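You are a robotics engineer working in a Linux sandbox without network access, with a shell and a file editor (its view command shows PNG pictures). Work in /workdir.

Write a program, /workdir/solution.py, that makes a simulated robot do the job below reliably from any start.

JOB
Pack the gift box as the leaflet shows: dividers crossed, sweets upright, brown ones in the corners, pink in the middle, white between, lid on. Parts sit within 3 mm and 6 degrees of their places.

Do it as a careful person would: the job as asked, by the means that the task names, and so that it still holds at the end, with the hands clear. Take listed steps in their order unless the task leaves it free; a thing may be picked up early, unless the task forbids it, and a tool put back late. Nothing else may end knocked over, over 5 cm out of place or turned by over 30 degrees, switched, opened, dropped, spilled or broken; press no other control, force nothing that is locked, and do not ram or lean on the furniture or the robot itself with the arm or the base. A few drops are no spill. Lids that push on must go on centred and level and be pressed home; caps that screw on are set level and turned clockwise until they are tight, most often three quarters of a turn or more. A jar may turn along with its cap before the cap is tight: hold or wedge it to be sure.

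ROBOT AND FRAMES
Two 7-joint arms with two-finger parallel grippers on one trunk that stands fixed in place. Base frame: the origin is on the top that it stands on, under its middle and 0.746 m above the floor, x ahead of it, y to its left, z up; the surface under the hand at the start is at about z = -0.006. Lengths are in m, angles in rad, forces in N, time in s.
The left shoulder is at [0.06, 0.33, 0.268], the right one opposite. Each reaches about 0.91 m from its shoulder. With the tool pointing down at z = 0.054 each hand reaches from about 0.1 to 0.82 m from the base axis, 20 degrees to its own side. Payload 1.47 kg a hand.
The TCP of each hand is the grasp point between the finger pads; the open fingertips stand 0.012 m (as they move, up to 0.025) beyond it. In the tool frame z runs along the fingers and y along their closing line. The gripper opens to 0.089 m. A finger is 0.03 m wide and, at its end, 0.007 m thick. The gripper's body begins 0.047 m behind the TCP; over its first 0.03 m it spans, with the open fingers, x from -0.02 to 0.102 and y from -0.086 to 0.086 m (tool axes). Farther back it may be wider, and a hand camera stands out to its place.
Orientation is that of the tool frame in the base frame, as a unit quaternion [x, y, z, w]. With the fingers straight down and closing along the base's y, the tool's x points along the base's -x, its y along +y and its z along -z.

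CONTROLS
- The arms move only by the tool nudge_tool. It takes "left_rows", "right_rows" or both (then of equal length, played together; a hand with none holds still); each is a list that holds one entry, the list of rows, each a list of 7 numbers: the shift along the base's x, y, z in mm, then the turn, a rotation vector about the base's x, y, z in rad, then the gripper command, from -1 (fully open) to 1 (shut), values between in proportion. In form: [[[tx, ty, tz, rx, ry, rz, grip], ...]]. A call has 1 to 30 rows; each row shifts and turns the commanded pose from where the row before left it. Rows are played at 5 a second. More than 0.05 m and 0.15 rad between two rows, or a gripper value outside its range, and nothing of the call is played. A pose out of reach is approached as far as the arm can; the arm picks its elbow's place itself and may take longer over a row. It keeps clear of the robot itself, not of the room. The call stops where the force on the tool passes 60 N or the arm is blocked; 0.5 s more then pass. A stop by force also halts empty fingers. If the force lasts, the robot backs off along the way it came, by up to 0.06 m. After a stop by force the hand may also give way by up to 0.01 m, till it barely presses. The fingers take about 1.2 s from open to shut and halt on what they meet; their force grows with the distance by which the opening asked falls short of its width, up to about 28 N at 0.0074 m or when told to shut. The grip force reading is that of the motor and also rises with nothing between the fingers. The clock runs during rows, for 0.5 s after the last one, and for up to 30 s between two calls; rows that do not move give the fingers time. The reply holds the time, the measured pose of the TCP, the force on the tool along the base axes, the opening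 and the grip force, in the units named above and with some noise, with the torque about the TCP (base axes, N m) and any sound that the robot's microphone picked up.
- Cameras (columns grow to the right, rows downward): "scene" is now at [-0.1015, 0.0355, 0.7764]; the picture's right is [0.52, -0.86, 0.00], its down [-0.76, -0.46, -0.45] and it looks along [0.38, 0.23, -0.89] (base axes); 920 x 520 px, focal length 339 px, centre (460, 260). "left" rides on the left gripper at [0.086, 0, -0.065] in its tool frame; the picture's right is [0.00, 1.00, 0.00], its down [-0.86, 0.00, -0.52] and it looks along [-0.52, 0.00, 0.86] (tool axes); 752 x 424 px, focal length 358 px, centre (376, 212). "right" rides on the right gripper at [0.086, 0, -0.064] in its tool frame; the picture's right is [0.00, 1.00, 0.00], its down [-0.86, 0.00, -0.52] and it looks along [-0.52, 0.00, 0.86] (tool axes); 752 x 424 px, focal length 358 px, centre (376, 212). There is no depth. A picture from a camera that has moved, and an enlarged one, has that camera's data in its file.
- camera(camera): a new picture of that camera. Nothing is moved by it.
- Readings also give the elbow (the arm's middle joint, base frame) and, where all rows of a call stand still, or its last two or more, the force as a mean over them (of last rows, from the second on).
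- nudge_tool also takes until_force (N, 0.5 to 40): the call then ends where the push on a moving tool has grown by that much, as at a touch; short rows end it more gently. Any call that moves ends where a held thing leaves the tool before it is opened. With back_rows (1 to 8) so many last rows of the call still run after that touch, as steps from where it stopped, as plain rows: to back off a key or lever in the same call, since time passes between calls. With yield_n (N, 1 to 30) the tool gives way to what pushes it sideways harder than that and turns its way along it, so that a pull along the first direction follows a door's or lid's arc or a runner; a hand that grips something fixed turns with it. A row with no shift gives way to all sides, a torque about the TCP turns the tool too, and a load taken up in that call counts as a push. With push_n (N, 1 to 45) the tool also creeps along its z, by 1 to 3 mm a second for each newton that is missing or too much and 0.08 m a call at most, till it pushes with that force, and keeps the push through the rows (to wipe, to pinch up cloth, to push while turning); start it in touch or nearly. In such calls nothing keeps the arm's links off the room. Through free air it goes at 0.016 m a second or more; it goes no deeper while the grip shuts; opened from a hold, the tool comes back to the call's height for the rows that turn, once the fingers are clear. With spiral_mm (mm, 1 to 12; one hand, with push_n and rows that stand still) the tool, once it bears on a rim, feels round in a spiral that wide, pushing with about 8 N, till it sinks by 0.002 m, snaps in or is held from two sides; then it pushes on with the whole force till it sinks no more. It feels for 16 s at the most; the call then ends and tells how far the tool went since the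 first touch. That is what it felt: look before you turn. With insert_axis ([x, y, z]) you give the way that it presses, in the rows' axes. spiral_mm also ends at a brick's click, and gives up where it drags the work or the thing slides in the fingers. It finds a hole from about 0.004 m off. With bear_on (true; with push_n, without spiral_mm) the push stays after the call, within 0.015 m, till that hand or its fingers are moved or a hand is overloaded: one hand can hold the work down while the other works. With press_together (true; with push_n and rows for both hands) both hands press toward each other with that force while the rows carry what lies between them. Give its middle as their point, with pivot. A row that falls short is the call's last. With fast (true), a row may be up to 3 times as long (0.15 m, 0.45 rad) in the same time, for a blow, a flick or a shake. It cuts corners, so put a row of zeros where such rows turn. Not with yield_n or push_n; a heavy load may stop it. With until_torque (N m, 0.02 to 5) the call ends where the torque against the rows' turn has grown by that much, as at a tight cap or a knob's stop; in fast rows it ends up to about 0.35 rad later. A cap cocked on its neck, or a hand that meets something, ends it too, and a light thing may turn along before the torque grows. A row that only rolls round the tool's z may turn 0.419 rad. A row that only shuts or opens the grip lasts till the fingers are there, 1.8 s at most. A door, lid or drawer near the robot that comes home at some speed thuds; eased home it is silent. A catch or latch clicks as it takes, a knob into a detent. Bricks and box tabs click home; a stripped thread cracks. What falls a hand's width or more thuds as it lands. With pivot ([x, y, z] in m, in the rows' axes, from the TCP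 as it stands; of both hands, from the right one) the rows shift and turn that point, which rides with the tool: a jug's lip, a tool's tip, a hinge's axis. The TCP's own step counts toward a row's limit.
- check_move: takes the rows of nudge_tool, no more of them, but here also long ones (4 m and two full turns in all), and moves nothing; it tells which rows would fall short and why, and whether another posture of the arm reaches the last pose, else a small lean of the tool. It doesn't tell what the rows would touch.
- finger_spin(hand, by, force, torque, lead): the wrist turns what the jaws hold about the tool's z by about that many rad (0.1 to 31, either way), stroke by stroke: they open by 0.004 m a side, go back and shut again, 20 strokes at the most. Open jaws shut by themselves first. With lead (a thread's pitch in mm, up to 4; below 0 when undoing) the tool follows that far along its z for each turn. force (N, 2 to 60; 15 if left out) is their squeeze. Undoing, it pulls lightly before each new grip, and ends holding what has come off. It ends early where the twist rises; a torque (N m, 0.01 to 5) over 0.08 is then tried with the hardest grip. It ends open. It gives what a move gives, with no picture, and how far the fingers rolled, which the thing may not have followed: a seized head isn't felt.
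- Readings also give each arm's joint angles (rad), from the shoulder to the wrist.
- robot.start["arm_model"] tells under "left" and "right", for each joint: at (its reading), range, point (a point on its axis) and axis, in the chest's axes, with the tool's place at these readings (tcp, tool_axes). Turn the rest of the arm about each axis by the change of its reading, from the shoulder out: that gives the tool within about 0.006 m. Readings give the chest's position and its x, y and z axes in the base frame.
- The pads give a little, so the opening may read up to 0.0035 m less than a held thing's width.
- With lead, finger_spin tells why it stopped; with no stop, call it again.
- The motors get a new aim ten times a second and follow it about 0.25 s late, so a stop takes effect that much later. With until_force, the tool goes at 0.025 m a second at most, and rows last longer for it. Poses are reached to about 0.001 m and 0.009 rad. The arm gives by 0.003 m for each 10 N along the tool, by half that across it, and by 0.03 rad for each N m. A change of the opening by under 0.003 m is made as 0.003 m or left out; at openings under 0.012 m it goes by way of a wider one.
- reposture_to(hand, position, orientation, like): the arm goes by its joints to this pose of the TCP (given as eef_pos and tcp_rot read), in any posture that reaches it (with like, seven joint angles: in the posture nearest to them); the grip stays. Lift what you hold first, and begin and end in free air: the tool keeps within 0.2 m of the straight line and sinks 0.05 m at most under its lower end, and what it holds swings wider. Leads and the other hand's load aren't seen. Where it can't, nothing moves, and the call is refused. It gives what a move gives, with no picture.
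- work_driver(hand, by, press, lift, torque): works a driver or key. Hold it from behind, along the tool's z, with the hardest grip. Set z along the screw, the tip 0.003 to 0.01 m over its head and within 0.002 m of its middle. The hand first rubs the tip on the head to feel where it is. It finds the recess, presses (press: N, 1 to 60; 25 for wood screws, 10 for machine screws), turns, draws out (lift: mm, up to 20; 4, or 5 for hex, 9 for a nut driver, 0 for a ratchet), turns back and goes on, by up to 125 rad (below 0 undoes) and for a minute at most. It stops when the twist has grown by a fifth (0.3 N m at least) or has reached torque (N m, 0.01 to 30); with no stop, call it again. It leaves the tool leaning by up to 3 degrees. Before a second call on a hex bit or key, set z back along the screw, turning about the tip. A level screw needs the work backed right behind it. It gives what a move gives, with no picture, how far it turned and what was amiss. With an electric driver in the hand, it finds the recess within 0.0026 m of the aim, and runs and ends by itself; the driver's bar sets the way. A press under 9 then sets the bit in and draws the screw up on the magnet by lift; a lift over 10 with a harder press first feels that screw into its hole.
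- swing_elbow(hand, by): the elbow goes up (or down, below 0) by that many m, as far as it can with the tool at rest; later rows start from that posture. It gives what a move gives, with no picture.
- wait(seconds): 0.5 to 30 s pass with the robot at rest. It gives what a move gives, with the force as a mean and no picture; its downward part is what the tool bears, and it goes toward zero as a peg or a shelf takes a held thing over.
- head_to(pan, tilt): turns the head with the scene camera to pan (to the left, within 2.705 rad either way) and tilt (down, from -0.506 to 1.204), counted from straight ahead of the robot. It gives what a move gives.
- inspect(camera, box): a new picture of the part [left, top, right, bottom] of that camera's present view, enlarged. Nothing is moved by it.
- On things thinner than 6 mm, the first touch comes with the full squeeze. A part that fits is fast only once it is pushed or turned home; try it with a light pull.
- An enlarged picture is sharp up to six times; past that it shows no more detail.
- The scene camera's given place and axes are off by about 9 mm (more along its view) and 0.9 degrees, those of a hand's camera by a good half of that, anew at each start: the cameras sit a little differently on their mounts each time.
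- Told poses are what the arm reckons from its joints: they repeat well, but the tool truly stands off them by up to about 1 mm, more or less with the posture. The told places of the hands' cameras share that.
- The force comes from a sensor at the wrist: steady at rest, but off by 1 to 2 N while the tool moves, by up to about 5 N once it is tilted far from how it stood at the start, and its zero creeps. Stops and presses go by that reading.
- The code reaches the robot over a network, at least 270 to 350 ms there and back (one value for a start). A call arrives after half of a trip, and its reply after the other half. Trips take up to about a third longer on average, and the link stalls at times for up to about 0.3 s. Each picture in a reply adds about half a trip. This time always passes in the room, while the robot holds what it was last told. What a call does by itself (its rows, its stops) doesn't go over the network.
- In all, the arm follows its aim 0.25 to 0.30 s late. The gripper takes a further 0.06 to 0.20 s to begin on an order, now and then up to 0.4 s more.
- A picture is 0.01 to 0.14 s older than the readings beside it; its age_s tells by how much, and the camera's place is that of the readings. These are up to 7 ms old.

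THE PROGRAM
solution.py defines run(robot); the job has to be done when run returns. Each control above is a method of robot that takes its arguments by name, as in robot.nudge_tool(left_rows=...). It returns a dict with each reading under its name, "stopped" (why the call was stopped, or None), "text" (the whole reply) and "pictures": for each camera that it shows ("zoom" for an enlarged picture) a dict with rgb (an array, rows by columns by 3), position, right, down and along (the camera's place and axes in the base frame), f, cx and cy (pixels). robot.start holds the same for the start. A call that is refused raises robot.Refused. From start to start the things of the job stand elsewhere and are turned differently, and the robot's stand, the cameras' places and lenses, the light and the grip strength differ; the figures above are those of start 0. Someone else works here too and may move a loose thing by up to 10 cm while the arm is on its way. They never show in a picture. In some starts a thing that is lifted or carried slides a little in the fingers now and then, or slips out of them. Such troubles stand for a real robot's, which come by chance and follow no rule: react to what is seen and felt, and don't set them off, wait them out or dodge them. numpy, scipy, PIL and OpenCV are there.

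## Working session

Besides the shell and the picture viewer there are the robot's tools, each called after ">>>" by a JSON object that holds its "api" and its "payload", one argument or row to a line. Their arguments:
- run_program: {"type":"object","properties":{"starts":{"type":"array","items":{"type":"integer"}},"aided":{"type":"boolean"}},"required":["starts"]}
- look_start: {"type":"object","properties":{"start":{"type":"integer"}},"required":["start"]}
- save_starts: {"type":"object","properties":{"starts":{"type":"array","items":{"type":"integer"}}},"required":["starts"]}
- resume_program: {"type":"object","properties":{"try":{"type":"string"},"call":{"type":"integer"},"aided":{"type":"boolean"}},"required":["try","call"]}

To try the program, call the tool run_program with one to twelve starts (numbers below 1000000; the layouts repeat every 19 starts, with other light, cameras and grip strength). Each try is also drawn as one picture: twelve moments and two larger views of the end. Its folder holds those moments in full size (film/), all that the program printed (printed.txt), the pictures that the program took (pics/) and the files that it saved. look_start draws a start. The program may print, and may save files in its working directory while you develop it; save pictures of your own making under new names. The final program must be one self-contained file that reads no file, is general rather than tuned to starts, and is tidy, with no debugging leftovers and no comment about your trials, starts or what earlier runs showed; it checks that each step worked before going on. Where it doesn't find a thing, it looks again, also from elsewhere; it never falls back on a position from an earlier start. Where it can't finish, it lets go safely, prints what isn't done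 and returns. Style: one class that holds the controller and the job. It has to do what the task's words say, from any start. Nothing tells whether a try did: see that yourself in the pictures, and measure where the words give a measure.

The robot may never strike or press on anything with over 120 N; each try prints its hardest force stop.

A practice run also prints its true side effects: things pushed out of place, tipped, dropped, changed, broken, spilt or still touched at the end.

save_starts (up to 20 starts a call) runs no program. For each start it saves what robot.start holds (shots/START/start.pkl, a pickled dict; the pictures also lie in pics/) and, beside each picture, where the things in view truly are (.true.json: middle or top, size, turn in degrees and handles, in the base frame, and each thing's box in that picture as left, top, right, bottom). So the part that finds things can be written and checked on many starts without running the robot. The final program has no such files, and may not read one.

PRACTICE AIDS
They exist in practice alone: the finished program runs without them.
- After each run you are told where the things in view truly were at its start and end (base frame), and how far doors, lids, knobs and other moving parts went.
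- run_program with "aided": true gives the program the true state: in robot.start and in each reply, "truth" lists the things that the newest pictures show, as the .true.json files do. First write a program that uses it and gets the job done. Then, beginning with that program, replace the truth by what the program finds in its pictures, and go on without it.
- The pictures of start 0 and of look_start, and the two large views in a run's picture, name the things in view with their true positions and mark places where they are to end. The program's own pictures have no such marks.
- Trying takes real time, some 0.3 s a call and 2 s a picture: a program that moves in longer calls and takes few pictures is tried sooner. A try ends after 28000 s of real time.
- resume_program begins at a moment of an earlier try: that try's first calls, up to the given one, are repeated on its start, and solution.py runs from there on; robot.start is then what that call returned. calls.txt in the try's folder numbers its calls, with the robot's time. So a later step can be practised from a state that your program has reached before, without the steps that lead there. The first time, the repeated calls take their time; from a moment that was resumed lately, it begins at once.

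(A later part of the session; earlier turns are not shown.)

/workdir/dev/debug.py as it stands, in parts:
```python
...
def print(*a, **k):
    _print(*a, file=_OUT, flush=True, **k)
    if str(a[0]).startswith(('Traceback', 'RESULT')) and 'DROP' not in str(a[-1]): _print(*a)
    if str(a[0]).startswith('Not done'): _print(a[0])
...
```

```bash
cd /workdir && sed -n 420,872p dev/job.py
```

```text
        self.set_jaw(hand, opening)
        self.load = plan
        need(self.grips(hand), "the fingers closed on nothing")
        self.bumps = []
        plan.held = joined(inverse(self.hand_pose(hand)), plan.thing)
        plan.held[1] = 0
        self.move(hand, raised(self.aim[hand], 15 * MM), stride=4 * MM)

    def let_go(self, hand, opening):
        self.load = None
        self.set_jaw(hand, opening)

    def seat(self, plan):
        """The hand's pose that brings the held thing to its place."""
        return joined(self.box, plan.place, inverse(plan.held))

    def line_up(self, plan, heights):
        """Lowers a held thing toward its place in stages, looking at the box before each."""
        hand, stage = plan.hand, 0
        self.travel(hand, self.seat(plan))
        for _ in range(len(heights) + 5):
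            need(self.grips(hand), "it slipped out of the fingers")
            before = self.seat(plan)
            if not self.measure_box(self.look(hand)):
                self.rise(hand, 0.15)
                need(self.measure_box(self.look(hand)), "the box is not where it was seen")
            goal = self.seat(plan)
            if apart(goal, before) + BOX_OUTER * abs(wrapped(goal[3] - before[3])) > 4 * MM:
                self.travel(hand, goal)
                stage = 0
            else:
                need(stage == 0 or not self.feel(hand, raised(goal, heights[stage])), "it met something")
                self.settle(hand, raised(goal, heights[stage]))
                stage += 1
            if stage == len(heights):
                return
        raise RuntimeError("it does not keep still")

    def lower_in(self, hand, seat):
        """Lowers by feel; where it catches, lifts a little and tries beside it. Returns how far it stays short."""
        def press(force):
            self.feel(hand, np.r_[self.aim[hand][:2], seat[2] - 5 * MM, seat[3:]], force)
            return self.hand_pose(hand)[2] - seat[2]

        for x, y in NUDGES[1:] + NUDGES[:1]:
            short = press(2.5)
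            if 1.5 * MM < short < 6.5 * MM:
                short = press(9.0)
            if short < 4.5 * MM:
                return short
            self.move(hand, raised(self.aim[hand], 2.5 * MM))
            self.settle(hand, raised(seat, short + 2 * MM) + pose_of(*turned(seat[3]) @ [x, y, 0]))
        return press(2.5)

    def recover(self):
        """Sets down what a hand still holds, where it was taken from, and lifts both hands clear."""
        plan, self.load = self.load, None
        if plan is not None:
            self.searches.clear()
            if self.grips(plan.hand):
                goal = joined(plan.thing, inverse(plan.held))
                self.travel(plan.hand, goal)
                self.settle(plan.hand, raised(goal, 25 * MM))
                self.lower_in(plan.hand, goal)
            self.set_jaw(plan.hand, plan.wide)
        for hand in SIDE:
            self.rise(hand)

    # ------------------------------------------------------------ dividers

    def loose_dividers(self, view, area, spread, slots_up):
        z = self.table + DIVIDER_IN_RACK
        found = [np.r_[pose[:2], z, pose[3:]] for pose in find_dividers(view, area, z, spread)
                 if apart(pose, self.box) > BOX_OUTER and (notch_depth(view, pose) > 0.14) == slots_up]
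        return sorted(found, key=lambda pose: -pose[0])

    def pack_divider(self, number):
        slots_up, places = number < 2, [SLOTS[number], SLOTS[number] + pose_of(yaw=np.pi)]
        fallen = None if self.rack_place is None else self.fallen_divider(slots_up)
        plan = self.take_from_rack(slots_up, places) if fallen is None else self.pick_up_divider(fallen, places)
        hand = plan.hand
        plan.held[[3, 5]] = 0
        view = seen_from(self.hand_pose(hand), self.look(hand))
        plan.held, _ = fit([view], DIVIDER, slid_to_corners(view, plan.held, 3 * MM),
                           [2 * MM, 0.5 * MM, 0, 0.01, 0, 0], 1.2 * MM)
        self.line_up(plan, [BOX_TOP - BOX_FLOOR + MOST_SLIDE] * 2)
        need(self.lower_in(hand, self.seat(plan)) < MOST_SLIDE, "it does not go into its guides")
        self.let_go(hand, 14 * MM)
        self.rise(hand)
        self.press_divider(hand, plan.place[3])
        self.dividers_in += 1
        self.rack_place = None

    def take_from_rack(self, slots_up, places):
        divider = self.find(f"divider with its slots {'up' if slots_up else 'down'}", "left",
                            lambda view: self.loose_dividers(view, TABLE_AREA, LEVEL, slots_up))
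        plan = self.approach(divider, lambda view, near: self.loose_dividers(view, (*near, 0.14), SLIDING, slots_up),
                             lambda pose: ways_round(pose, 2, FACE_GRIPS, places, 20 * MM))
        self.rack_place = plan.thing
        self.take(plan, 18 * MM - plan.grip[2], 0)
        return plan

    def press_divider(self, hand, yaw=None):
        """Presses on the dividers that run one way, to feel that they are down and how high the hand reads them."""
        top = pose_of(z=DIVIDERS_TOP - 1 * MM, yaw=self.square_to_box(hand) if yaw is None else yaw)
        self.jaw[hand] = 41 * MM
        self.travel(hand, joined(self.box, top))
        need(self.measure_box(self.look(hand)), "the box is not where it was seen")
        goal = joined(self.box, top)
        self.travel(hand, goal)
        self.settle(hand, raised(goal, 20 * MM))
        self.feel(hand, raised(goal, -6 * MM))
        error = self.hand_pose(hand)[2] - goal[2]
        need(abs(error) < 3.5 * MM, "a divider does not stand as high as it should")
        self.height_error[hand] = error

    # ------------------------------------------------------------ dividers that have fallen

    def strays(self, spot):
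        """Two views of a spot, and the dividers there that stand neither in the rack nor in their guides."""
        def in_rack(pose):
            level = abs(turned(*pose[3:])[2, 2]) > 0.997 and abs(pose[2] - self.table - DIVIDER_IN_RACK) < 4 * MM
            return level and not self.in_box(pose)

        views = [look(spot, 0.14)[1] for look in (self.look_at, self.look_across)]
        known = [joined(self.box, slot) for slot in SLOTS[:self.dividers_in]]
        found = any_dividers(views, (*spot[:2], 0.14), self.table, known)
        return views, sorted((item for item in found if not in_rack(item[0])), key=lambda item: -item[1])

    def fallen_divider(self, slots_up):
        """A divider that lies between the rack and the box, with its z toward the edge that belongs on top."""
        for part in (0.5, 0, 1):
            for glimpse, share in self.strays(self.rack_place + part * (self.box - self.rack_place))[1]:
                views, found = self.strays(glimpse) if share > 0.4 else ([], [])
                if found and found[0][1] > 0.62:
                    sides = [found[0][0], joined(found[0][0], pose_of(roll=np.pi))]
                    return sorted(sides, key=lambda pose: sum(notch_depth(view, pose) for view in views))[slots_up]
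        return None

    def pick_up_divider(self, pose, places):
        """Takes a fallen divider by its faces if it still stands, else by its edges. Returns the plan for it."""
        upright, standing = pose_of(*pose[:5]), abs(wrapped(pose[5])) < np.pi / 4
        plan = self.choose(ways_round(upright, 2, FACE_GRIPS if standing else EDGE_GRIPS, places,
                                      (20 + 12 * abs(np.sin(pose[5]))) * MM))
        self.jaw[plan.hand] = plan.wide
        self.travel(plan.hand, raised(joined(plan.thing, plan.grip), 0.06))
        self.take(plan, 30 * MM, *((0, 3 * MM) if standing else (20 * MM, 6.5 * MM)))
        self.rise(plan.hand, 0.13)
        return plan if standing else self.hand_over(plan, joined(inverse(plan.thing), pose), places)

    def hand_over(self, plan, lie, places):
        """Passes a divider that is held by its edges to the other hand, which takes it by its faces."""
        giver, taker = plan.hand, OTHER[plan.hand]
        top_side = np.sign(placed(lie, [0, 0, 1])[1])
        offer = joined(pose_of(0.36, 0, 0.3, roll=-SIDE[giver] * np.pi / 4), pose_of(yaw=np.pi * (top_side == SIDE[giver])))
        divider = joined(offer, pose_of(roll=-top_side * QUARTER), pose_of(yaw=np.pi))
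        grip = FACE_GRIPS[0][1] if plan.grip[0] < -50 * MM else pose_of(-CELL)
        self.move(giver, joined(offer, inverse(plan.held)), unwind=True)
        self.jaw[taker] = 24 * MM
        self.move(taker, joined(divider, grip, pose_of(z=0.06)), unwind=True)
        self.move(taker, joined(divider, grip), stride=6 * MM)
        self.set_jaw(taker, 0)
        need(self.grips(taker), "the other hand closed on nothing")
        self.let_go(giver, 34 * MM)
        place = min(places, key=lambda place: self.strain(taker, joined(self.box, place, grip)))
        self.load = SimpleNamespace(hand=taker, thing=self.rack_place, held=inverse(grip), place=place, wide=20 * MM)
        self.move(giver, joined(self.aim[giver], pose_of(z=0.08)), stride=0.01)
        return self.load

    # ------------------------------------------------------------ sweets

    def tray_level(self):
        """The height of the middle of a sweet on the tray."""
        return self.table + TRAY_FLOOR + FOOT_BELOW

    def loose_sweets(self, view, area, z, kind):
        return [pose_of(*sweet.pose[:2], z) for sweet in find_sweets(view, area, z, 24)
                if sweet.kind == kind and apart(sweet.pose, self.box) > 0.088]

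    def next_sweet(self, kind):
        """An upright sweet of a kind and its neighbours. After a mishap, none is taken to be upright unseen."""
        def search(view):
            spots = sweet_spots(view, TABLE_AREA, z)[::-1] if self.spilt else []
            return self.loose_sweets(view, TABLE_AREA, z, kind) + [spot for spot in spots if not self.in_box(spot)]

        z = self.tray_level()
        if not self.spilt:
            return self.find(f"{kind} sweet", "right", search), []
        for spot in self.sightings("right", search):
            sweet = self.stand_up(spot)
            if sweet and sweet.kind == kind:
                return sweet.pose, sweet.neighbours
        raise RuntimeError(f"no {kind} sweet is to be seen")

    def pack_sweet(self, cell):
        kind, handling = CELLS[cell], HANDLING[CELLS[cell]]
        grips = [(0, pose_of(-OUT_OF_CORNER * all(cell), 0, -CUP_DEPTH, yaw)) for yaw in (0, np.pi)]
        sweet, neighbours = self.next_sweet(kind)
        plan = self.approach(sweet, lambda view, near: self.loose_sweets(view, (*near, 0.055), sweet[2], kind),
                             lambda pose: ways_round(pose, 12, grips, [place_in(cell)], 44 * MM), neighbours)
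        hand, self.in_doubt = plan.hand, cell
        self.vacated.append(plan.thing)
        self.take(plan, 18 * MM + CUP_DEPTH, handling.hold)
        plan.held[4:] = 0
        drop = OVER_DIVIDERS + self.height_error[hand] + plan.held[2] - plan.place[2]
        self.line_up(plan, (drop + 20 * MM, drop))
        for opening in (36 * MM, handling.guide, 32 * MM):
            self.let_go(hand, opening)
        self.rise(hand)
        view = self.look(hand)
        self.measure_box(view)
        self.centre_sweet(cell, self.offset(cell, hand, view))
        self.in_doubt = None

    def offset(self, cell, hand, view):
        """How far a sweet stands from the middle of its cell, along the box's axes. Infinite if it is not seen."""
        place = place_in(cell)
        if CELLS[cell] == "brown":
            close = self.enlarged(hand, view, joined(self.box, place))
            pose, plainness = slid_to_brown(seen_from(self.box, close), place)
            seen = plainness > 0.2
        else:
            pose, share = fit([seen_from(self.box, view)], SWEETS[CELLS[cell]], place, [5 * MM, 5 * MM, 0, 0, 0, 0])
            seen = share > 0.5
        return (pose - place)[:2] if seen else np.full(2, np.inf)

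    def centre_sweet(self, cell, offset):
        """Counts a cell as packed once its sweet stands in the middle, drawing it there by its top if need be."""
        slack = 2.2 * MM if cell in self.packed else HANDLING[CELLS[cell]].slack
        self.packed.discard(cell)
        if np.linalg.norm(offset) > slack:
            place, self.in_doubt = place_in(cell), cell
            sweet = self.examine(joined(self.box, place))
            need(sweet and sweet.upright and sweet.kind == CELLS[cell], "it does not stand in its cell")
            if not any(cell):
                place[3] = np.arctan2(*within(self.box, sweet.pose[:3])[1::-1]) + QUARTER
            back = (OUT_OF_CORNER + 1.5 * MM) * all(cell)
            grips = [(0, pose_of(-back, 0, OVER_DIVIDERS - place[2], yaw)) for yaw in (0, np.pi)]
            self.draw_to_middle(cell, self.choose(ways_round(joined(self.box, place), 1, grips, [place], 37 * MM)))
        self.packed.add(cell)

    def draw_to_middle(self, cell, plan):
        """The closing fingers centre a sweet one way, and the hand draws it the other way."""
        hand, handling, aside = plan.hand, HANDLING[CELLS[cell]], 0.0
        grip = raised(plan.grip, self.height_error[hand])
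        self.jaw[hand] = plan.wide
        for draws in range(4):
            self.travel(hand, joined(self.box, plan.place, grip))
            view = self.look(hand)
            need(self.measure_box(view), "the box is not where it was seen")
            offset = self.offset(cell, hand, view)
            need(np.isfinite(offset).all(), "it does not stand in its cell")
            if np.linalg.norm(offset) < handling.slack + 0.25 * MM * (draws - 1):
                return
            outward, across, _ = np.r_[offset, 0] @ turned(plan.place[3])
            aside -= 0.7 * across * (draws > 0)
            start, end = (joined(self.box, plan.place, pose_of(min(way * outward, 0), aside), grip) for way in (1, -1))
            self.settle(hand, raised(start, 16 * MM))
            need(not self.feel(hand, start), "the fingers met something")
            self.set_jaw(hand, handling.draw)
            self.settle(hand, raised(end, 1 * MM))
            self.set_jaw(hand, plan.wide)
        raise RuntimeError("it does not stay in the middle of its cell")

    # ------------------------------------------------------------ sweets that have fallen

    def cell_at(self, spot):
        return next((cell for cell in CELLS if apart(spot, joined(self.box, place_in(cell))) < 14 * MM), None)

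    def check_sweets(self):
        """Takes out of the box what has fallen into it, and centres the sweets that were pushed aside."""
        _, view = self.look_at(self.box, 0.12)
        need(self.measure_box(view), "the box is not where it was seen")
        spots = [joined(self.box, place_in(self.in_doubt))] if self.in_doubt else []
        for spot in sweet_spots(view, (*self.box[:2], 0.12), self.tray_level()) + spots:
            if self.in_box(spot) and self.cell_at(spot) not in self.packed:
                self.stand_up(spot)
        hand, view = self.look_at(self.box, 0.12)
        need(self.measure_box(view), "the box is not where it was seen")
        for cell, offset in [(cell, self.offset(cell, hand, view)) for cell in sorted(self.packed)]:
            self.centre_sweet(cell, offset)
        self.in_doubt = None

    def examine(self, spot):
        """The sweet nearest a spot, as enlarged views from two sides show it, with its neighbours. Or None."""
        hand, view = self.look_at(spot)
        spots = sweet_spots(view, (*spot[:2], 0.11), self.tray_level())
        spot = min((other for other in spots if apart(other, spot) < 0.035),
                   key=lambda other: apart(other, spot), default=spot)
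        first = self.enlarged(hand, view, spot)
        sweet = recognise([first, self.enlarged(*self.look_across(spot), spot)], spot)
        if sweet:
            sweet.neighbours = [other for other in spots if other is not spot and apart(other, sweet.pose) > 0.024]
        return sweet

    def stand_up(self, spot):
        """Sees to it that the loose sweet at a spot stands upright and out of the box. Returns it, or None."""
        sweet, berth = self.examine(spot), None
        cell = sweet and self.cell_at(sweet.pose)
        if cell and sweet.upright and sweet.kind == CELLS[cell]:
            self.packed.add(cell)
        if sweet is None or cell in self.packed:
            return None
        for _ in range(7):
            if sweet.upright and not self.in_box(sweet.pose):
                return sweet
            berth = self.free_spot(sweet) if berth is None else berth
            self.shift_sweet(sweet, berth)
            sweet = self.examine(berth)
            need(sweet, "it is not where it was set down")
        raise RuntimeError("it does not stand up")

    def free_spot(self, sweet):
        """A place that a sweet was taken from and where no other one lies now."""
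        for spot in reversed(self.vacated):
            others = sweet_spots(self.look_at(spot)[1], (*spot[:2], 0.08), self.tray_level())
            if all(apart(other, spot) > 0.048 or apart(other, sweet.pose) < 0.024 for other in others):
                return spot
        return self.vacated[-1] if self.in_box(sweet.pose) and self.vacated else sweet.pose

    def shift_sweet(self, sweet, spot):
        """Takes a sweet however it lies and sets it down at a spot, as nearly upright as the hand can lean."""
        height = max(-BALL_DEPTH, self.table + OVER_DIVIDERS * self.in_box(sweet.pose) - sweet.pose[2])
        width = 2 * np.sqrt(BALL ** 2 - np.clip(height, 0, 9 * MM) ** 2)
        obstacles, picks = self.obstacles(sweet.neighbours), []
        for turn, back, wide in product(range(24), (-11, -5, 0, 5, 11), (width + 15 * MM, width + 8 * MM)):
            thing = pose_of(*sweet.pose[:3], self.box[3] + turn * np.pi / 12)
            grip = pose_of(-back * MM, 0, height)
            axis = within(thing, placed(sweet.pose, [0, 0, 1]))
            lean = np.clip(wrapped(np.arctan2(-axis[0], axis[2]) - 1) + 1, 0, MOST_LEAN * (back >= 0))
            cost = 4 * np.arccos(min((turned(0, lean) @ axis)[2], 1)) + abs(back - 5 * lean) / 6 - 140 * wide
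            picks.append((cost + 2 * crowding(joined(thing, grip), wide, obstacles), thing, grip, lean, wide))
        ways = []
        for cost, thing, grip, lean, wide in sorted(picks, key=lambda pick: pick[0])[:12]:
            places = [joined(inverse(self.box), pose_of(*spot[:3], k * np.pi / 4, lean)) for k in range(8)]
            ways += ways_round(thing, 1, [(cost, grip)], places, wide)
        plan = self.choose(ways)
        hand = plan.hand
        plan.thing = raised(plan.thing, self.height_error[hand])
        self.jaw[hand] = plan.wide
        self.travel(hand, joined(plan.thing, plan.grip))
        self.take(plan, 26 * MM, width - 4 * MM)
        self.travel(hand, self.seat(plan))
        self.move(hand, raised(self.seat(plan), 35 * MM))
        self.feel(hand, raised(self.seat(plan), -5 * MM), 2)
        self.let_go(hand, 44 * MM)
        self.rise(hand)

    # ------------------------------------------------------------ lid

    def lids(self, view, area):
        if not self.lid_lifted:
            return [pose_of(*pose[:2], self.table, pose[3]) for pose in self.squares(view, area, LID)
                    if not self.in_box(pose)]
        pose = find_fallen_lid(view, area, self.table)
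        return [] if pose is None else [pose]

    def measure_lid(self, plan):
        plan.held, share = best_fit(seen_from(self.hand_pose(plan.hand), self.look(plan.hand)), LID,
                                    [raised(plan.held, -slide * MM) for slide in (0, 7, 14)],
                                    [5 * MM, 5 * MM, 3 * MM, 0.1, 0.05, 0.05], 8 * MM)
        need(share > 0.5, "it is not in the fingers")

    def press_lid(self, plan, nudge):
        """Sets the lid level on the box and presses it down. True if it went home."""
        hand = plan.hand
        for height in (10 * MM, 3 * MM):
            self.measure_lid(plan)
            self.settle(hand, raised(self.seat(plan), LID_DEPTH + height) + pose_of(*nudge))
        goal = raised(self.aim[hand], -LID_DEPTH - 20 * MM)
        for force in (4, 15, 25):
            self.feel(hand, goal, force)
            short = self.hand_pose(hand)[2] - self.seat(plan)[2]
            if short > LID_DEPTH - 3 * MM or (force > 4 and short < 1.5 * MM):
                break
        self.measure_lid(plan)
        return lid_is_home(joined(inverse(self.box), self.hand_pose(hand), plan.held))

    def put_lid(self):
        lid = self.find("lid", "left", lambda view: self.lids(view, TABLE_AREA))
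        if not self.lid_lifted or apart(lid, self.box) > 0.19:
            self.check_sweets()
        places = alike(pose_of(z=BOX_TOP - LID_DEPTH), 4)
        plan = self.approach(lid, lambda view, near: self.lids(view, (*near, 0.22)),
                             lambda pose: ways_round(pose, 4, BOW_GRIPS, places, 60 * MM))
        hand, self.lid_lifted = plan.hand, True
        self.take(plan, 22 * MM, 30 * MM)
        for nudge in NUDGES[:9]:
            self.travel(hand, self.seat(plan))
            if self.press_lid(plan, 1.5 * nudge):
                break
        else:
            raise RuntimeError("it does not go home")
        self.let_go(hand, 60 * MM)
        self.rise(hand, 0.14)
        pose, share = fit([seen_from(self.box, self.look(hand))], LID, plan.place, [5 * MM] * 3 + [0.05] * 3)
        need(share > 0.5 and lid_is_home(pose, 3 * MM), "it does not stay on")
        self.lid_on = True

    # ------------------------------------------------------------ the job

    def pending(self):
        """The steps that are still to do, in their order: (name, action, arguments)."""
        steps = [(f"check of the {hand} camera", self.calibrate, (hand,))
                 for hand in ("right", "left") if hand not in self.lens]
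        steps += [(f"divider {number + 1}", self.pack_divider, (number,))
                  for number in range(self.dividers_in, len(SLOTS))]
        steps += [(f"check of the dividers by the {hand} hand", self.press_divider, (hand,))
                  for hand in SIDE if hand not in self.height_error]
        steps += [("check of the sweets", self.check_sweets, ())] * bool(self.in_doubt)
        steps += [(f"{kind} sweet {cell}", self.pack_sweet, (cell,))
                  for cell, kind in CELLS.items() if cell not in self.packed]
        return steps + [("lid", self.put_lid, ())] * (not self.lid_on)

    def trouble_with(self, action, *arguments):
        """Does something. Returns what went wrong, or None."""
        try:
            action(*arguments)
        except (RuntimeError, self.robot.Refused) as trouble:
            return str(trouble)
        return None

    def attempt(self, action, arguments):
        """Tries a step once, and frees the hands if it fails. Returns what went wrong, or None."""
        trouble = self.trouble_with(self.find_box) if self.box_lost else None
        trouble = trouble or self.trouble_with(action, *arguments)
        if trouble:
            self.trouble_with(self.recover)
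        return trouble

    def begin(self):
        self.robot.head_to(pan=0.0, tilt=1.1)
        for hand in SIDE:
            self.drive(hand, np.r_[0.35, self.aim[hand][1], 0.28, self.aim[hand][3:]], 0.035)

    def work(self):
        failures = Counter()
        while steps := self.pending():
            name, action, arguments = steps[0]
            if trouble := self.attempt(action, arguments):
                failures[name] += 1
                self.spilt |= bool(self.in_doubt) or (action == self.pack_sweet and failures[name] > 1)
            if failures[name] == ATTEMPTS:
                print(f"Not done: {name} ({trouble})", *(later[0] for later in steps[1:]), sep=", ")
                break
        for hand in SIDE:
            self.trouble_with(self.park, hand)


def run(robot):
    packer = BoxPacker(robot)
    packer.begin()
    packer.work()
```

```bash
cd /workdir && cat dev/debug.py; cat dev/opt.py; cat dev/d4.py; cat dev/dbg.sh; ls runs | tail -20
```

```text
# ================= debug tail
import sys, pickle, traceback
np.set_printoptions(precision=2, suppress=True, linewidth=200)
_LOG = []
_OUT = open('debug.txt', 'w'); _print = print
def print(*a, **k):
    _print(*a, file=_OUT, flush=True, **k)
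    if str(a[0]).startswith(('Traceback', 'RESULT')) and 'DROP' not in str(a[-1]): _print(*a)
    if str(a[0]).startswith('Not done'): _print(a[0])
def _p(p): return None if p is None else np.r_[p[:3] * 1000, np.degrees(p[3:])].round(1).tolist()
_fit = fit
def fit(views, model, prior, spread, *a, **k):
    r = _fit(views, model, prior, spread, *a, **k)
    fr = sys._getframe(1)
    if fr.f_code.co_qualname.startswith('BoxPacker') and fr.f_code.co_name != 'offset':
        name = [n for n, m in dict(BOX=BOX, LID=LID, DIV=DIVIDER, **SWEETS).items() if m is model] or ['?']
        print('    fit', fr.f_code.co_name, name[0], _p(r[0]), 'd', _p(r[0] - prior), round(float(r[1]), 2))
        _LOG[-1].setdefault('fits', []).append((name[0], np.array(prior), r[0], views[0].origin, views[0].axes))
    return r
_bf = best_fit
def best_fit(view, model, guesses, *a):
    r = _bf(view, model, guesses, *a); fr = sys._getframe(1)
    if 'self' in fr.f_locals:
        name = [n for n, m in dict(BOX=BOX, LID=LID, DIV=DIVIDER, **SWEETS).items() if m is model] or ['?']
        print('    fit', fr.f_code.co_name, name[0], _p(r[0]), 'd', _p(r[0] - guesses[0]), round(float(r[1]), 2))
        _LOG[-1].setdefault('fits', []).append((name[0], np.array(guesses[0]), r[0], view.origin, view.axes))
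    return r
_fl = fit_lens
def fit_lens(*a):
    r = _fl(*a); print('    lens', _p(r[0][:6]), round(r[0][6], 4), _p(r[1]), r[2]); return r
class _Robot:
    def __init__(s, r): s.r = r; s.start = r.start; s.Refused = r.Refused; s.n = 0; s.job = None
    def __getattr__(s, name):
        def call(**k):
            s.n += 1
            r = getattr(s.r, name)(**k)
            if r.get('pictures'):
                fr = sys._getframe(2); cam = k.get('camera'); j = s.job
                e = dict(n=s.n, cam=cam, where=fr.f_code.co_name, line=fr.f_lineno, truth=r.get('truth'), lens=j.lens.get(cam), box=j.box, table=j.table,
                         state=pickle.dumps({k: getattr(j, k) for k in ('dividers_in', 'packed', 'vacated', 'spilt', 'in_doubt', 'rack_place', 'height_error')}), zoom=name == 'inspect',
                         hand=j.hand_pose(cam) if cam in SIDE else None, opening=j.opening(cam) if cam in SIDE else None)
                _LOG.append(e); print('   look', len(_LOG) - 1, 'call', s.n, cam, e['where'])
            if name == 'nudge_tool' and 'short' in r['text']: print('   FELL call', s.n, [l for l in r['text'].split('\n') if 'short' in l][0][:260])
            if r.get('stopped') and 'as much as was asked' not in r['stopped']:
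                print('   STOPPED call', s.n, r['stopped'])
            if name == 'check_move' and 'every row' not in r['text']: print('   check', list(k), r['text'][:130].replace('\n', ' '))
            for line in r['text'].split('\n'):
                if 'sound' in line or 'heard' in line or 'thud' in line: print('   SOUND call', s.n, line)
            return r
        return call
def _rel(truth):
    box = [t for t in truth or [] if t['name'] == 'gift box']
    if not box: return 'no truth'
    b = pose_of(*box[0]['centre'][:2], box[0]['foot_top_z'][0], wrapped(np.radians(box[0]['yaw']), QUARTER)); out = []
    for t in truth:
        p = within(b, t['centre']) * 1000; z = round((t['foot_top_z'][0] - b[2]) * 1000); n = t['name'].split()[-1 if 'sweet' not in t['name'] else 0][:4]
        if n in ('box', 'leaf'): continue
        if abs(p[:2]).max() > 75:
            if t['tilt'] > 3: out.append('%s@%s t%d!' % (n, t['centre'], t['tilt']))
            continue
        e = wrapped(p[:2], 48 if 'sweet' in t['name'] else 24)
        out.append('%s %.1f z%d%s' % (n, np.hypot(*e), z, ' t%d' % t['tilt'] if t['tilt'] else ''))
    return '; '.join(out)
def _wrap(name):
    f = getattr(BoxPacker, name)
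    def g(self, *a, **k):
        if name in _TOP: print('>>', name, [x for x in a if isinstance(x, (str, int)) or x.__class__ is tuple and isinstance(x[0], int)], 'call', self.robot.n, 't', self.readings['time_s'])
        r = f(self, *a, **k)
        if name == 'choose' and r: print('  plan', r.hand, _p(r.thing), _p(r.grip), _p(r.place))
        elif name == 'examine':
            T = [t for t in _LOG[-2]['truth'] or [] if t['name'].endswith('sweet')]; t = min(T, key=lambda t: apart(t['centre'], r.pose if r else a[0]), default=None)
            print('  examined', r and (r.kind, _p(r.pose), round(float(r.share), 2), len(r.neighbours)), t and (t['name'][:4], t['centre'], t['tilt']))
        elif name == 'offset': print('  OFFSET', sys._getframe(1).f_code.co_name, a[0], (r * 1000).round(1), 'hand', ((turned(self.box[3] - self.aim[a[1]][3]) @ np.r_[r.clip(-1, 1), 0])[:2] * 1000).round(1))
        elif name == 'strays': print('  strays', [(_p(p), round(float(s), 2)) for p, s in r[1] if s > .3])
        elif name == 'drive':
            if not r and 'until_force' not in k: print('   SHORT call', self.robot.n, a[0], _p(a[1]), _p(self.hand_pose(a[0])))
        elif name == 'feel':
            if r: print('   touch call', self.robot.n, _p(self.hand_pose(a[0]) - a[1])[:3], self.readings[a[0] + '_ft_force'], self.readings[a[0] + '_moment'])
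        elif name == 'settle':
            e = self.hand_pose(a[0]) - a[1]; e[3] = wrapped(e[3]); print('    settle', _p(e), 'jaw %.1f/%.1f' % (self.opening(a[0]) * 1000, self.readings[a[0] + '_grasp_force']))
        elif name == 'set_jaw': print('    jaw %.1f -> %.1f/%.1f' % (a[1] * 1000, self.opening(a[0]) * 1000, self.readings[a[0] + '_grasp_force']))
        elif name == 'trouble_with':
            if r: print('RESULT trouble', a[0].__name__, [x for x in a[1:] if isinstance(x, (str, int)) or x.__class__ is tuple and isinstance(x[0], int)], 'call', self.robot.n, r)
        elif name == 'attempt' and _LOG: print('   TRUTH', _rel(_LOG[-1]['truth']))
        return r
    g.__name__ = name
    setattr(BoxPacker, name, g)
_TOP = [n for n in vars(BoxPacker) if n.split('_')[0] in ('pack', 'put', 'calibrate', 'take', 'line', 'recover', 'stand', 'centre', 'lower', 'press', 'check', 'draw', 'shift', 'free', 'fallen', 'pick', 'strays') or n == 'hand_over']
for _n in _TOP + ['choose', 'drive', 'settle', 'feel', 'set_jaw', 'trouble_with', 'attempt', 'examine', 'offset']: _wrap(_n)
def run(robot):
    r = _Robot(robot); r.job = BoxPacker(r)
    try:
        _main(r.job)
    except Exception:
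        print(traceback.format_exc())
    print('END t', r.job.readings['time_s'], 'calls', r.n)
    pickle.dump(_LOG, open('log.pkl', 'wb'))
def _main(job):
    job.begin(); job.work()
_SEED = 1; _SKIP = True; _DROPS = lambda name, rng: 1 + (name == 'lid')
def _main(j):
    rng = np.random.default_rng(int(j.robot.start['pictures']['scene']['rgb'][::40, ::40].sum()) + _SEED)
    travel, pend, done = j.travel, j.pending, Counter()
    def tr(h, goal, **k):
        name = j.pending()[0][0]
        if j.load is not None and sys._getframe(1).f_code.co_name in ('line_up', 'put_lid') and done[name] < _DROPS(name, rng):
            done[name] += 1; f = rng.uniform(.03, .97); j.rise(h, TRAVEL_HEIGHT + BOX_TOP * j.lid_lifted)
            g = j.unwound(h, goal); g[2] = j.aim[h][2]
            rows = j.rows(h, j.aim[h], g, .035); rows = rows[:int(f * len(rows)) + 1]
            j.jaw[h] = j.opening(h) + .012
            for r in rows[-2:]: r[6] = j.grip_command(h)
            j.play(h, rows); j.play(h, []); j.aim[h] = j.unwound(h, j.hand_pose(h))
            raise RuntimeError('DROP %.2f' % f)
        return travel(h, goal, **k)
    j.travel = tr
    if _SKIP: j.pending = lambda: [s for s in pend() if 'sweet' not in s[0]]
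    j.begin(); j.work()
    j.robot.head_to(pan=2.7, tilt=-.5)
#!/bin/sh
sed 's/, 0.0, 0.0\]/]/g; s/,//g; s/\.0\b//g' $(ls -d /workdir/runs/$1 | tail -1)/debug.txt
065_start11
065_start12
065_start15
065_start17
065_start20
065_start22
065_start28
065_start33
065_start37
065_start7
065_start8
066_start11
067_start11
068_start22
069_start15
069_start17
069_start20
069_start28
069_start32
069_start37
```

```bash
cd /workdir && dev/dbg.sh 069_start28 | grep -n -B14 "steps farther" | head -60
```

```text
106-   look 27 call 147 left look_at
107-   look 28 call 150 left look_at
108-  strays [([276.6 57.6 24.4 -77.9 20.9 -94.3] 0.94)]
109->> strays [] call 150 t 341.6
110-   look 29 call 153 left look_at
111-   look 30 call 156 left look_at
112-  strays [([276.8 58.1 23.8 -78 20.6 87.2] 0.91)]
113->> pick_up_divider [] call 156 t 352.2
114-  plan left [276.8 58.1 23.8 102 -20.6 0] [-60 0 -6 0] [-24 0 15 90]
115->> take [] call 158 t 358.4
116-    settle [0.1 0.1 0.1 0.1 0.1 -0.2] jaw 31.9/0
117-   touch call 161 [0.5 -0 5.5] [-0.2 0.2 0.4] [-0.02 -0.03 -0.04]
118-    jaw 20 -> 22/16
119->> hand_over [] call 165 t 374.5
120:RESULT trouble pack_divider [1] call 166 row 1 steps farther than a row can; nothing moved
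--
130-   look 31 call 177 left look_at
131-   look 32 call 180 left look_at
132-  strays [([271.6 56.9 24.7 -77.5 21.1 85.3] 0.93) ([332.9 27.3 4.7 105.9 0.7 -6] 0.35)]
133->> strays [] call 180 t 398.8
134-   look 33 call 183 left look_at
135-   look 34 call 186 left look_at
136-  strays [([271.6 57.5 23.9 102.5 -20.9 92.7] 0.94)]
137->> pick_up_divider [] call 186 t 409.6
138-  plan left [271.6 57.5 23.9 102.5 -20.9 0] [-60 0 -6 0] [-24 0 15 90]
139->> take [] call 188 t 416
140-    settle [-0.2 -0.3 -0.1 0.1 0.1 -0.2] jaw 31.9/0
141-   touch call 192 [0.6 -0.4 5.4] [-0.6 0.5 0.8] [-0.07 -0.1 -0.07]
142-    jaw 20 -> 21.7/16.2
143->> hand_over [] call 196 t 434.6
144:RESULT trouble pack_divider [1] call 197 row 1 steps farther than a row can; nothing moved
--
154-   look 35 call 205 left look_at
155-   look 36 call 208 left look_at
156-  strays [([271.5 56.5 24.4 -77.4 20.9 85.9] 0.94)]
157->> strays [] call 208 t 454.6
158-   look 37 call 211 left look_at
159-   look 38 call 214 left look_at
160-  strays [([271.8 56.7 24 102.6 -20.9 -86.9] 0.94) ([337 29.2 10.5 110.7 -9.9 -25.6] 0.33)]
161->> pick_up_divider [] call 214 t 465.3
162-  plan left [271.8 56.7 24 102.6 -20.9 0] [-60 0 -6 0] [-24 0 15 90]
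163->> take [] call 216 t 471.8
164-    settle [0.1 0.4 -0.4 -0.1 -0.1 0.2] jaw 32.5/0
165-   touch call 220 [-0 -0 5.4] [-0.8 0.1 0.7] [-0.05 -0.11 -0.06]
166-    jaw 20 -> 21.7/27.3
167->> hand_over [] call 224 t 489.2
168:RESULT trouble pack_divider [1] call 225 row 1 steps farther than a row can; nothing moved
--
178-   look 39 call 236 left look_at
179-   look 40 call 239 left look_at
180-  strays [([267.9 55.8 24.7 -78.3 20.9 85.4] 0.94)]
181->> strays [] call 239 t 513.6
182-   look 41 call 242 left look_at
183-   look 42 call 245 left look_at
184-  strays [([267.8 55.9 25.2 -78.3 20.7 85.3] 0.88)]
185->> pick_up_divider [] call 245 t 524.3
186-  plan left [267.8 55.9 25.2 101.7 -20.7 0] [-60 0 -6 0] [-24 0 15 90]
187->> take [] call 247 t 530.7
188-    settle [-0.2 -0.4 -0 0.5 -0 -0.2] jaw 31.6/0
189-   touch call 250 [-0.2 -0.5 4.1] [-0.1 0.6 0.5] [-0.06 -0.03 -0.04]
```

```bash
cd /workdir && dev/dbg.sh 069_start37 | grep -n -A75 "put_lid" | grep -v settle | head -130 | cut -c1-190
```

```text
294:>> put_lid [] call 406 t 822.2
295-   look 63 call 410 scene sightings
296->> check_sweets [] call 410 t 833.3
297-   look 64 call 413 left look_at
298-    fit measure_box BOX [336.5 49.5 -1.8 14.3] d [0.8 1.9 -0.6 -0] 0.88
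299-   look 65 call 416 left look_at
300-    fit measure_box BOX [336.5 49.3 -1.6 14.3] d [-0.1 -0.2 -0.4 -0] 0.88
301-  plan left [517.9 445.2 -1.2 -72.7] [0 0 22.5 0] [0 0 23.5 0]
302-   look 66 call 419 left approach
303-  plan left [510.1 434.8 -1.2 -72.7] [0 0 22.5 0] [0 0 23.5 0]
304-   look 67 call 422 left approach
305->> take [] call 422 t 854.1
307-    jaw 30 -> 37.6/27
308-   SOUND call 431 heard: thud
309:RESULT trouble put_lid [] call 432 DROP 0.22
310->> recover [] call 432 t 876
311-    jaw 60 -> 60.4/0
312-   TRUTH divi 0.7 z4; divi 0.3 z4; divi 1.2 z4 t180; divi 0.7 z4 t180
313:>> put_lid [] call 433 t 877.7
314-   look 68 call 436 scene sightings
315->> check_sweets [] call 436 t 883.3
316-   look 69 call 439 left look_at
317-    fit measure_box BOX [336.3 49 -1.6 14.3] d [-0.1 -0.3 -0.4 0] 0.9
318-   look 70 call 442 left look_at
319-    fit measure_box BOX [336.3 49 -1.5 14.3] d [-0.1 0 -0.3 0] 0.89
320-  plan left [484.3 373.9 3.5 -34.5 -0.2 0.1] [0 0 22.5 0] [0 0 23.5 0]
321-   look 71 call 446 left approach
322-  plan left [476.7 364.4 -2 -34.5 0.1 -0.1] [0 0 22.5 0] [0 0 23.5 0]
323-   look 72 call 449 left approach
324->> take [] call 449 t 907.7
326-    jaw 30 -> 37.6/27.3
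327:RESULT trouble put_lid [] call 458 DROP 0.55
328->> recover [] call 458 t 932.4
329-    jaw 60 -> 60.4/0.1
330-   TRUTH divi 0.7 z4; divi 0.3 z4; divi 1.2 z4 t180; divi 0.7 z4 t180
331:>> put_lid [] call 459 t 934.3
332-   look 73 call 462 scene sightings
333-  plan left [410 198 24.6 65.9 13.4 3.7] [0 0 22.5 0] [0 0 23.5 0]
334-   look 74 call 465 left approach
335-  plan left [401.5 191 20.9 66.1 14.1 4.3] [0 0 22.5 0] [0 0 23.5 0]
336-   look 75 call 468 left approach
337->> take [] call 468 t 951.3
339-    jaw 30 -> 37.6/27.4
340->> press_lid [] call 474 t 968
341-   look 76 call 475 left measure_lid
342-    fit measure_lid LID [3.6 -0.3 -23.3 2.7 -0.8 -0.4] d [3.3 -0.3 0.3 2.6 -0.7 -0.3] 0.7
344-   look 77 call 480 left measure_lid
345-    fit measure_lid LID [3.7 0 -23.3 2.7 -0.9 -0.2] d [0.1 0.3 -0 -0 -0.1 0.2] 0.88
347-   touch call 482 [-0.5 -0.7 24.1] [0.5 -0.1 0.9] [-0.04 0.12 0]
348-   touch call 483 [-0.3 -0.8 24] [0.5 -0.7 0.8] [0.02 0.09 -0.01]
349-   touch call 484 [0.5 -1.1 23.8] [0.2 0.7 2.8] [0.04 0.13 -0.02]
350-   look 78 call 485 left measure_lid
351-    fit measure_lid LID [5.6 -0.3 -22.6 2.7 -6.8 -0] d [1.9 -0.3 0.7 0 -6 0.1] 0.95
352->> press_lid [] call 487 t 988.7
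353-   look 79 call 488 left measure_lid
354-    fit measure_lid LID [5.2 -0.3 -22.6 2.7 -6.8 0] d [-0.4 0 0 -0.1 0.1 0.1] 0.87
356-   look 80 call 491 left measure_lid
357-    fit measure_lid LID [5.5 -0.4 -22.7 2.7 -6.8 0.1] d [0.2 -0.1 -0.1 0 -0 0.1] 0.95
359-   touch call 493 [0.7 -0.3 32.6] [-0.1 0.3 0.6] [0.08 0 -0.01]
360-   look 81 call 494 left measure_lid
361-    fit measure_lid LID [5.7 -0.4 -22.6 2.8 -7.4 0.1] d [0.2 -0 0.1 0.2 -0.6 -0] 0.96
362->> press_lid [] call 496 t 1000.8
363-   look 82 call 497 left measure_lid
364-    fit measure_lid LID [5.6 -0.1 -22.4 2.7 -7.4 0.1] d [-0.1 0.3 0.2 -0.1] 0.89
366-   look 83 call 502 left measure_lid
367-    fit measure_lid LID [6 -0.2 -23 2.8 -7.5 0.1] d [0.4 -0.1 -0.6 0 -0.1 -0] 0.95
369-   touch call 504 [0.2 0.6 24.7] [0.1 -0.3 -1.1] [0.04 0.04 -0.02]
370-   touch call 505 [0.7 0 24] [0.1 -0.6 2.5] [0.32 -0.12 -0.03]
371-   touch call 506 [0.5 0.7 23.6] [-0.7 0.8 4.2] [0.41 -0.17 0.03]
372-   look 84 call 507 left measure_lid
373-    fit measure_lid LID [9 -0.2 -22.2 3.1 -13.3 0.1] d [3 0 0.8 0.3 -5.7 0] 0.96
374->> press_lid [] call 509 t 1021.8
375-   look 85 call 510 left measure_lid
376-    fit measure_lid LID [8.6 -0.3 -22.1 3 -13.1 -0] d [-0.4 -0.1 0.1 -0.1 0.2 -0.1] 0.95
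378-   look 86 call 516 left measure_lid
379-    fit measure_lid LID [8.6 -0 -22 3 -12.9 0.1] d [-0 0.3 0.1 -0 0.2 0.1] 0.95
381-   touch call 520 [0.1 -0.2 31.6] [0.2 -0.1 -0.9] [0.01 0.05 -0.03]
382-   look 87 call 521 left measure_lid
383-    fit measure_lid LID [8.6 -0.4 -21.9 3 -13.1 -0] d [0.1 -0.4 0.1 0 -0.3 -0.1] 0.96
384->> press_lid [] call 523 t 1041.5
385-   look 88 call 524 left measure_lid
386-    fit measure_lid LID [8.7 -0.2 -22.2 3 -12.9 -0] d [0.1 0.2 -0.3 0 0.2 0] 0.95
388-   look 89 call 529 left measure_lid
389-    fit measure_lid LID [8.6 -0.1 -22.2 3 -12.9 -0] d [-0 0.1 -0 -0 -0.1 -0] 0.95
391-   touch call 532 [-0.1 -0 32.5] [0.1 -0.1 0] [0.15 0 -0.01]
392-   look 90 call 533 left measure_lid
393-    fit measure_lid LID [8.9 -0.1 -22.1 3.2 -13.3 -0.1] d [0.3 0 0.1 0.2 -0.3 -0.1] 0.95
394->> press_lid [] call 535 t 1058.5
395-   look 91 call 536 left measure_lid
396-    fit measure_lid LID [9.1 0 -22.2 3.1 -13.1 -0.2] d [0.2 0.1 -0.1 -0.1 0.1 -0.1] 0.99
398-   look 92 call 538 left measure_lid
399-    fit measure_lid LID [9.1 -0 -22 3.1 -13.2 -0.1] d [0.1 -0.1 0.2 -0 -0.1 0.2] 0.95
401-   touch call 542 [-0.1 -0.4 33.1] [-0.4 -0.3 0.5] [0.16 -0.08 -0.02]
402-   look 93 call 543 left measure_lid
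403-    fit measure_lid LID [9 -0.4 -21.8 3 -13.3 -0.2] d [-0.1 -0.3 0.1 -0.1 -0.1 -0.1] 0.96
404->> press_lid [] call 545 t 1072.2
405-   look 94 call 546 left measure_lid
406-    fit measure_lid LID [8.9 0 -21.9 3 -13.2 0] d [-0.1 0.4 -0 -0 0.1 0.2] 0.96
--
434:RESULT trouble put_lid [] call 575 it does not go home
435->> recover [] call 575 t 1112.2
437->> lower_in ['left'] call 581 t 1124.1
438-   touch call 582 [-0.4 0 7.3] [-0.4 -0.2 -0.4] [0.07 -0.07 -0.03]
439-   touch call 583 [1 -0.8 5.2] [0 -0.2 -0.2] [0.06 -0.04 -0.05]
440-    jaw 60 -> 60.4/0.1
441-   TRUTH divi 0.8 z4; divi 1.2 z4; divi 1.1 z4 t180; divi 1.2 z4 t180; lid 9.1 z39 t1
442:>> put_lid [] call 585 t 1133.6
443-   look 103 call 588 scene sightings
444-  plan left [411 196.6 20.7 65.5 14.7 -0.2] [0 0 22.5 0] [0 0 23.5 0]
445-   look 104 call 591 left approach
446-  plan left [401.9 188.8 18.2 65.6 14.9 0.3] [0 0 22.5 0] [0 0 23.5 0]
447-   look 105 call 594 left approach
448->> take [] call 594 t 1151.3
450-    jaw 30 -> 37.6/27.3
451->> press_lid [] call 600 t 1168.6
452-   look 106 call 601 left measure_lid
453-    fit measure_lid LID [-0.4 -0.1 -22.6 -0.3 -0.1 -0.1] d [-0.2 -0.1 0.3 -0.1 -0.2 -0] 0.78
455-   look 107 call 605 left measure_lid
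456-    fit measure_lid LID [0.7 -0.3 -23 -0.2 0 -0.1] d [1.1 -0.1 -0.4 0.1 0.2 -0] 0.87
458-   touch call 607 [0.1 0 23.7] [0 -0.1 1] [0.07 -0.02 -0.01]
459-   touch call 608 [0.3 -0.4 23.7] [0.5 0.1 0.7] [0.07 0.14 0]
460-   touch call 609 [0.4 -0.7 23.4] [-0.3 0.3 2.9] [0.03 0.14 0]
461-   look 108 call 610 left measure_lid
462-    fit measure_lid LID [2.6 -0.4 -22.5 -0.3 -6.3 0.2] d [2 -0.2 0.5 -0.1 -6.3 0.3] 0.96
463->> press_lid [] call 612 t 1187.8
464-   look 109 call 613 left measure_lid
465-    fit measure_lid LID [2.4 -0.2 -22 -0.2 -6.5 0.2] d [-0.2 0.2 0.5 0.1 -0.2 0] 0.95
467-   look 110 call 616 left measure_lid
468-    fit measure_lid LID [2.8 -0.3 -22.6 -0.4 -6.4 0.3] d [0.3 -0.1 -0.6 -0.2 0.1 0.1] 0.96
470-   touch call 621 [0.5 0.1 32.5] [0.1 0.2 0.7] [-0.05 0.05 0.01]
```

```bash
cd /workdir && for d in runs/061_* runs/064_* runs/069_*; do echo -n "$(basename $d): $(grep -c '>> press_lid' $d/debug.txt) | "; grep -A12 '>> press_lid' $d/debug.txt | grep touch | head -3 | sed 's/.*call [0-9]* //; s/\] \[.*\] \[.*/]/' | tr '\n' ' '; echo; done; python - <<'E'
import pickle
L=pickle.load(open('/workdir/runs/069_start37/log.pkl','rb'))
last=None
for i,e in enumerate(L[:112]):
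    b=[t for t in e['truth'] or [] if t['name']=='gift box']
    if b and (last is None or abs(b[0]['centre'][0]-last[0])+abs(b[0]['centre'][1]-last[1])>0.0025):
        last=b[0]['centre']; print(i,e['n'],e['where'],last,b[0]['yaw'])
E
```

```text
061_start0: 1 | [0.4, -0.2, 16.9] [0.6, -0.3, 16.7] 
061_start14: 1 | [1.2, -0.0, 17.3] [0.5, -0.5, 16.9] 
061_start16: 0 | 
061_start2: 1 | [0.1, -0.4, 17.8] [0.5, -0.8, 17.3] 
061_start28: 1 | [0.3, -1.1, 16.9] [0.7, -1.0, 16.9] 
061_start3: 1 | [0.4, -0.4, 16.9] [0.5, -0.7, 16.8] 
061_start32: 1 | [0.5, -0.5, 17.0] [0.8, -0.3, 13.7] 
061_start4: 1 | [0.5, -0.0, 16.8] [0.5, -0.3, 16.5] 
061_start5: 2 | [0.1, -1.0, 32.6] [0.1, 0.4, 17.1] [0.4, -0.0, 17.0] 
061_start52: 1 | [0.2, -1.0, 17.2] [0.2, -0.9, 17.1] 
061_start6: 1 | [0.5, -0.3, 17.2] [0.5, -0.6, 17.2] 
061_start70: 0 | 
064_start14: 1 | [-0.1, -0.3, 16.5] [0.2, -0.3, 16.5] 
064_start70: 1 | [0.3, -0.5, 19.7] [0.8, 0.5, 16.6] 
069_start15: 0 | 
069_start17: 1 | [0.6, 0.2, 17.0] [0.5, 0.2, 16.8] 
069_start20: 1 | [-0.3, -0.2, 19.3] [0.7, -0.6, 16.5] 
069_start28: 1 | [-0.1, -0.0, 16.8] [0.4, -0.6, 16.7] 
069_start32: 1 | [1.0, -0.6, 16.5] [0.9, -0.7, 14.1] 
069_start37: 72 | [-0.5, -0.7, 24.1] [-0.3, -0.8, 24.0] [0.5, -1.1, 23.8] 
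10 45 pack_divider [0.334, 0.046, 0.019] -76.0
38 272 sightings [0.336, 0.048, 0.019] -76.0
78 485 measure_lid [0.339, 0.047, 0.019] -76.0
84 507 measure_lid [0.342, 0.049, 0.019] -75.0
102 575 measure_lid [0.344, 0.05, 0.019] -75.0
108 610 measure_lid [0.347, 0.049, 0.019] -76.0
```

```bash
cd /workdir && dev/dbg.sh 069_start15 | grep -v "settle\|look \|fit " | sed -n 20,100p | cut -c1-200
```

```text
>> strays [] call 48 t 128.5
  strays [([254.3 171.5 28.9 100 14.4 1.4] 0.78) ([148.6 206.3 13.7 -77.5 0.6 1] 0.6)]
>> strays [] call 54 t 136
  strays [([278.7 233.9 13.5 103 -1.2 -0.2] 0.79) ([254.2 172.1 29.9 -80.3 -14.6 -0.1] 0.77) ([235.7 224.1 13.3 102.4 -0.7 -2.8] 0.77)]
>> pick_up_divider [] call 60 t 147.2
  plan left [278.7 233.9 13.5 -77 1.2 0] [-60 0 -6 0] [24 0 15 270]
>> take [] call 65 t 169.8
    jaw 20 -> 20/0.1
RESULT trouble pack_divider [0] call 70 the fingers closed on nothing
>> recover [] call 70 t 180.8
    jaw 20 -> 20/0
   TRUTH divi@[0.253 0.172 0.027] t15!; divi@[0.235 0.224 0.009] t180!; divi@[0.279 0.234 0.009] t180!
>> pack_divider [0] call 72 t 184.7
>> fallen_divider [True] call 72 t 184.7
>> strays [] call 72 t 184.7
  strays [([246.7 179.2 35.3 106.9 4 -0.5] 0.33)]
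>> strays [] call 78 t 196.4
   FELL call 84 right hand out of reach approached as far as the arm can: row 25 (row 25: the arm would meet the other arm; short by 0.004 m and 0 rad)
   check ['right_rows'] right hand would fall short: row 1 2 3 4 5 (row 1: the arm would meet the other arm; short by 0.02 m and 0.576 rad; no clear p
  strays [([240.1 213.7 23.5 105.3 11.6 -0.3] 0.33)]
>> strays [] call 89 t 228.9
  strays []
>> take_from_rack [True] call 95 t 239.1
  plan right [159.7 193.6 8.9 -77.1] [0 0 -7 0] [24 0 15 270]
   check ['right_rows'] right hand would fall short: row 1 2 3 (row 1: the arm would meet the robot's body; short by 0.01 m and 0 rad; another posture
   check ['right_rows'] right hand would fall short: row 1 2 3 (row 1: the arm would meet the robot's body; short by 0.01 m and 0 rad; another posture
   check ['right_rows'] right hand would fall short: row 1 2 3 4 5 6 7 8 9 (row 1: the arm would meet the other arm; short by 0.001 m and 0.244 ra
   check ['right_rows'] right hand would fall short: row 1 2 3 4 5 6 7 8 9 10 (row 1: the arm would meet the other arm; short by 0.001 m and 0.24
  plan right [147 204.2 8.9 -77.6] [0 0 -2 0 14.3 0] [24 0 15 270]
>> take [0] call 112 t 277.3
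    jaw 0 -> 2.4/24.5
>> line_up [] call 119 t 291.6
>> lower_in ['right'] call 132 t 312.4
   touch call 133 [0.2 0.3 5.4] [-0.4 1 1] [-0.19 -0.07 -0.01]
    jaw 14 -> 14/0.1
>> press_divider ['right'] call 135 t 323.5
   touch call 141 [-0.4 1 5.6] [0 0.1 1.3] [-0.02 -0.01 0.02]
   TRUTH divi 0.5 z4; divi@[0.254 0.172 0.027] t15!; divi@[0.235 0.224 0.009] t180!; divi@[0.279 0.234 0.009] t180!
>> pack_divider [1] call 141 t 334.7
>> take_from_rack [True] call 141 t 334.7
  plan left [252.4 170.9 8.9 99] [0 0 -7 0] [-24 0 15 90]
RESULT trouble pack_divider [1] call 151 it is not where it was seen
>> recover [] call 151 t 365.9
   TRUTH divi 0.5 z4; divi@[0.254 0.172 0.027] t15!; divi@[0.235 0.224 0.009] t180!; divi@[0.279 0.234 0.009] t180!
>> pack_divider [1] call 151 t 365.9
>> take_from_rack [True] call 151 t 365.9
  plan left [252.6 177 8.9 101] [0 0 -7 0] [-24 0 15 90]
RESULT trouble pack_divider [1] call 159 it is not where it was seen
>> recover [] call 159 t 390.5
   TRUTH divi 0.5 z4; divi@[0.254 0.172 0.027] t15!; divi@[0.235 0.224 0.009] t180!; divi@[0.279 0.234 0.009] t180!
>> pack_divider [1] call 159 t 390.5
>> take_from_rack [True] call 159 t 390.5
  plan left [274.9 163.1 8.9 108.1] [0 0 -7 0] [-24 0 15 90]
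RESULT trouble pack_divider [1] call 174 it is not where it was seen
>> recover [] call 174 t 446.8
   TRUTH divi 0.5 z4; divi@[0.254 0.172 0.027] t15!; divi@[0.235 0.224 0.009] t180!; divi@[0.279 0.234 0.009] t180!
>> pack_divider [1] call 174 t 446.8
>> take_from_rack [True] call 174 t 446.8
  plan left [252.6 170.9 8.9 99] [0 0 -7 0] [-24 0 15 90]
RESULT trouble pack_divider [1] call 182 it is not where it was seen
>> recover [] call 182 t 473.5
   TRUTH divi 0.5 z4; divi@[0.254 0.172 0.027] t15!; divi@[0.235 0.224 0.009] t180!; divi@[0.279 0.234 0.009] t180!
>> pack_divider [1] call 182 t 473.5
>> take_from_rack [True] call 182 t 473.5
  plan left [275.3 163.4 8.9 108.2] [0 0 -7 0] [-24 0 15 90]
RESULT trouble pack_divider [1] call 203 it is not where it was seen
>> recover [] call 203 t 551.1
   TRUTH divi 0.5 z4; divi@[0.254 0.172 0.027] t15!; divi@[0.235 0.224 0.009] t180!; divi@[0.279 0.234 0.009] t180!
>> pack_divider [1] call 203 t 551.1
>> take_from_rack [True] call 203 t 551.1
  plan left [252.5 170.7 8.9 98.9] [0 0 -7 0] [-24 0 15 90]
RESULT trouble pack_divider [1] call 211 it is not where it was seen
>> recover [] call 211 t 577.4
   TRUTH divi 0.5 z4; divi@[0.254 0.172 0.027] t15!; divi@[0.235 0.224 0.009] t180!; divi@[0.279 0.234 0.009] t180!
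>> pack_divider [1] call 211 t 577.4
>> take_from_rack [True] call 211 t 577.4
  plan left [254 169 8.9 100.9] [0 0 -7 0] [-24 0 15 90]
RESULT trouble pack_divider [1] call 219 it is not where it was seen
>> recover [] call 219 t 601.3
   TRUTH divi 0.5 z4; divi@[0.254 0.172 0.027] t15!; divi@[0.235 0.224 0.009] t180!; divi@[0.279 0.234 0.009] t180!
>> pack_divider [1] call 219 t 601.3
```

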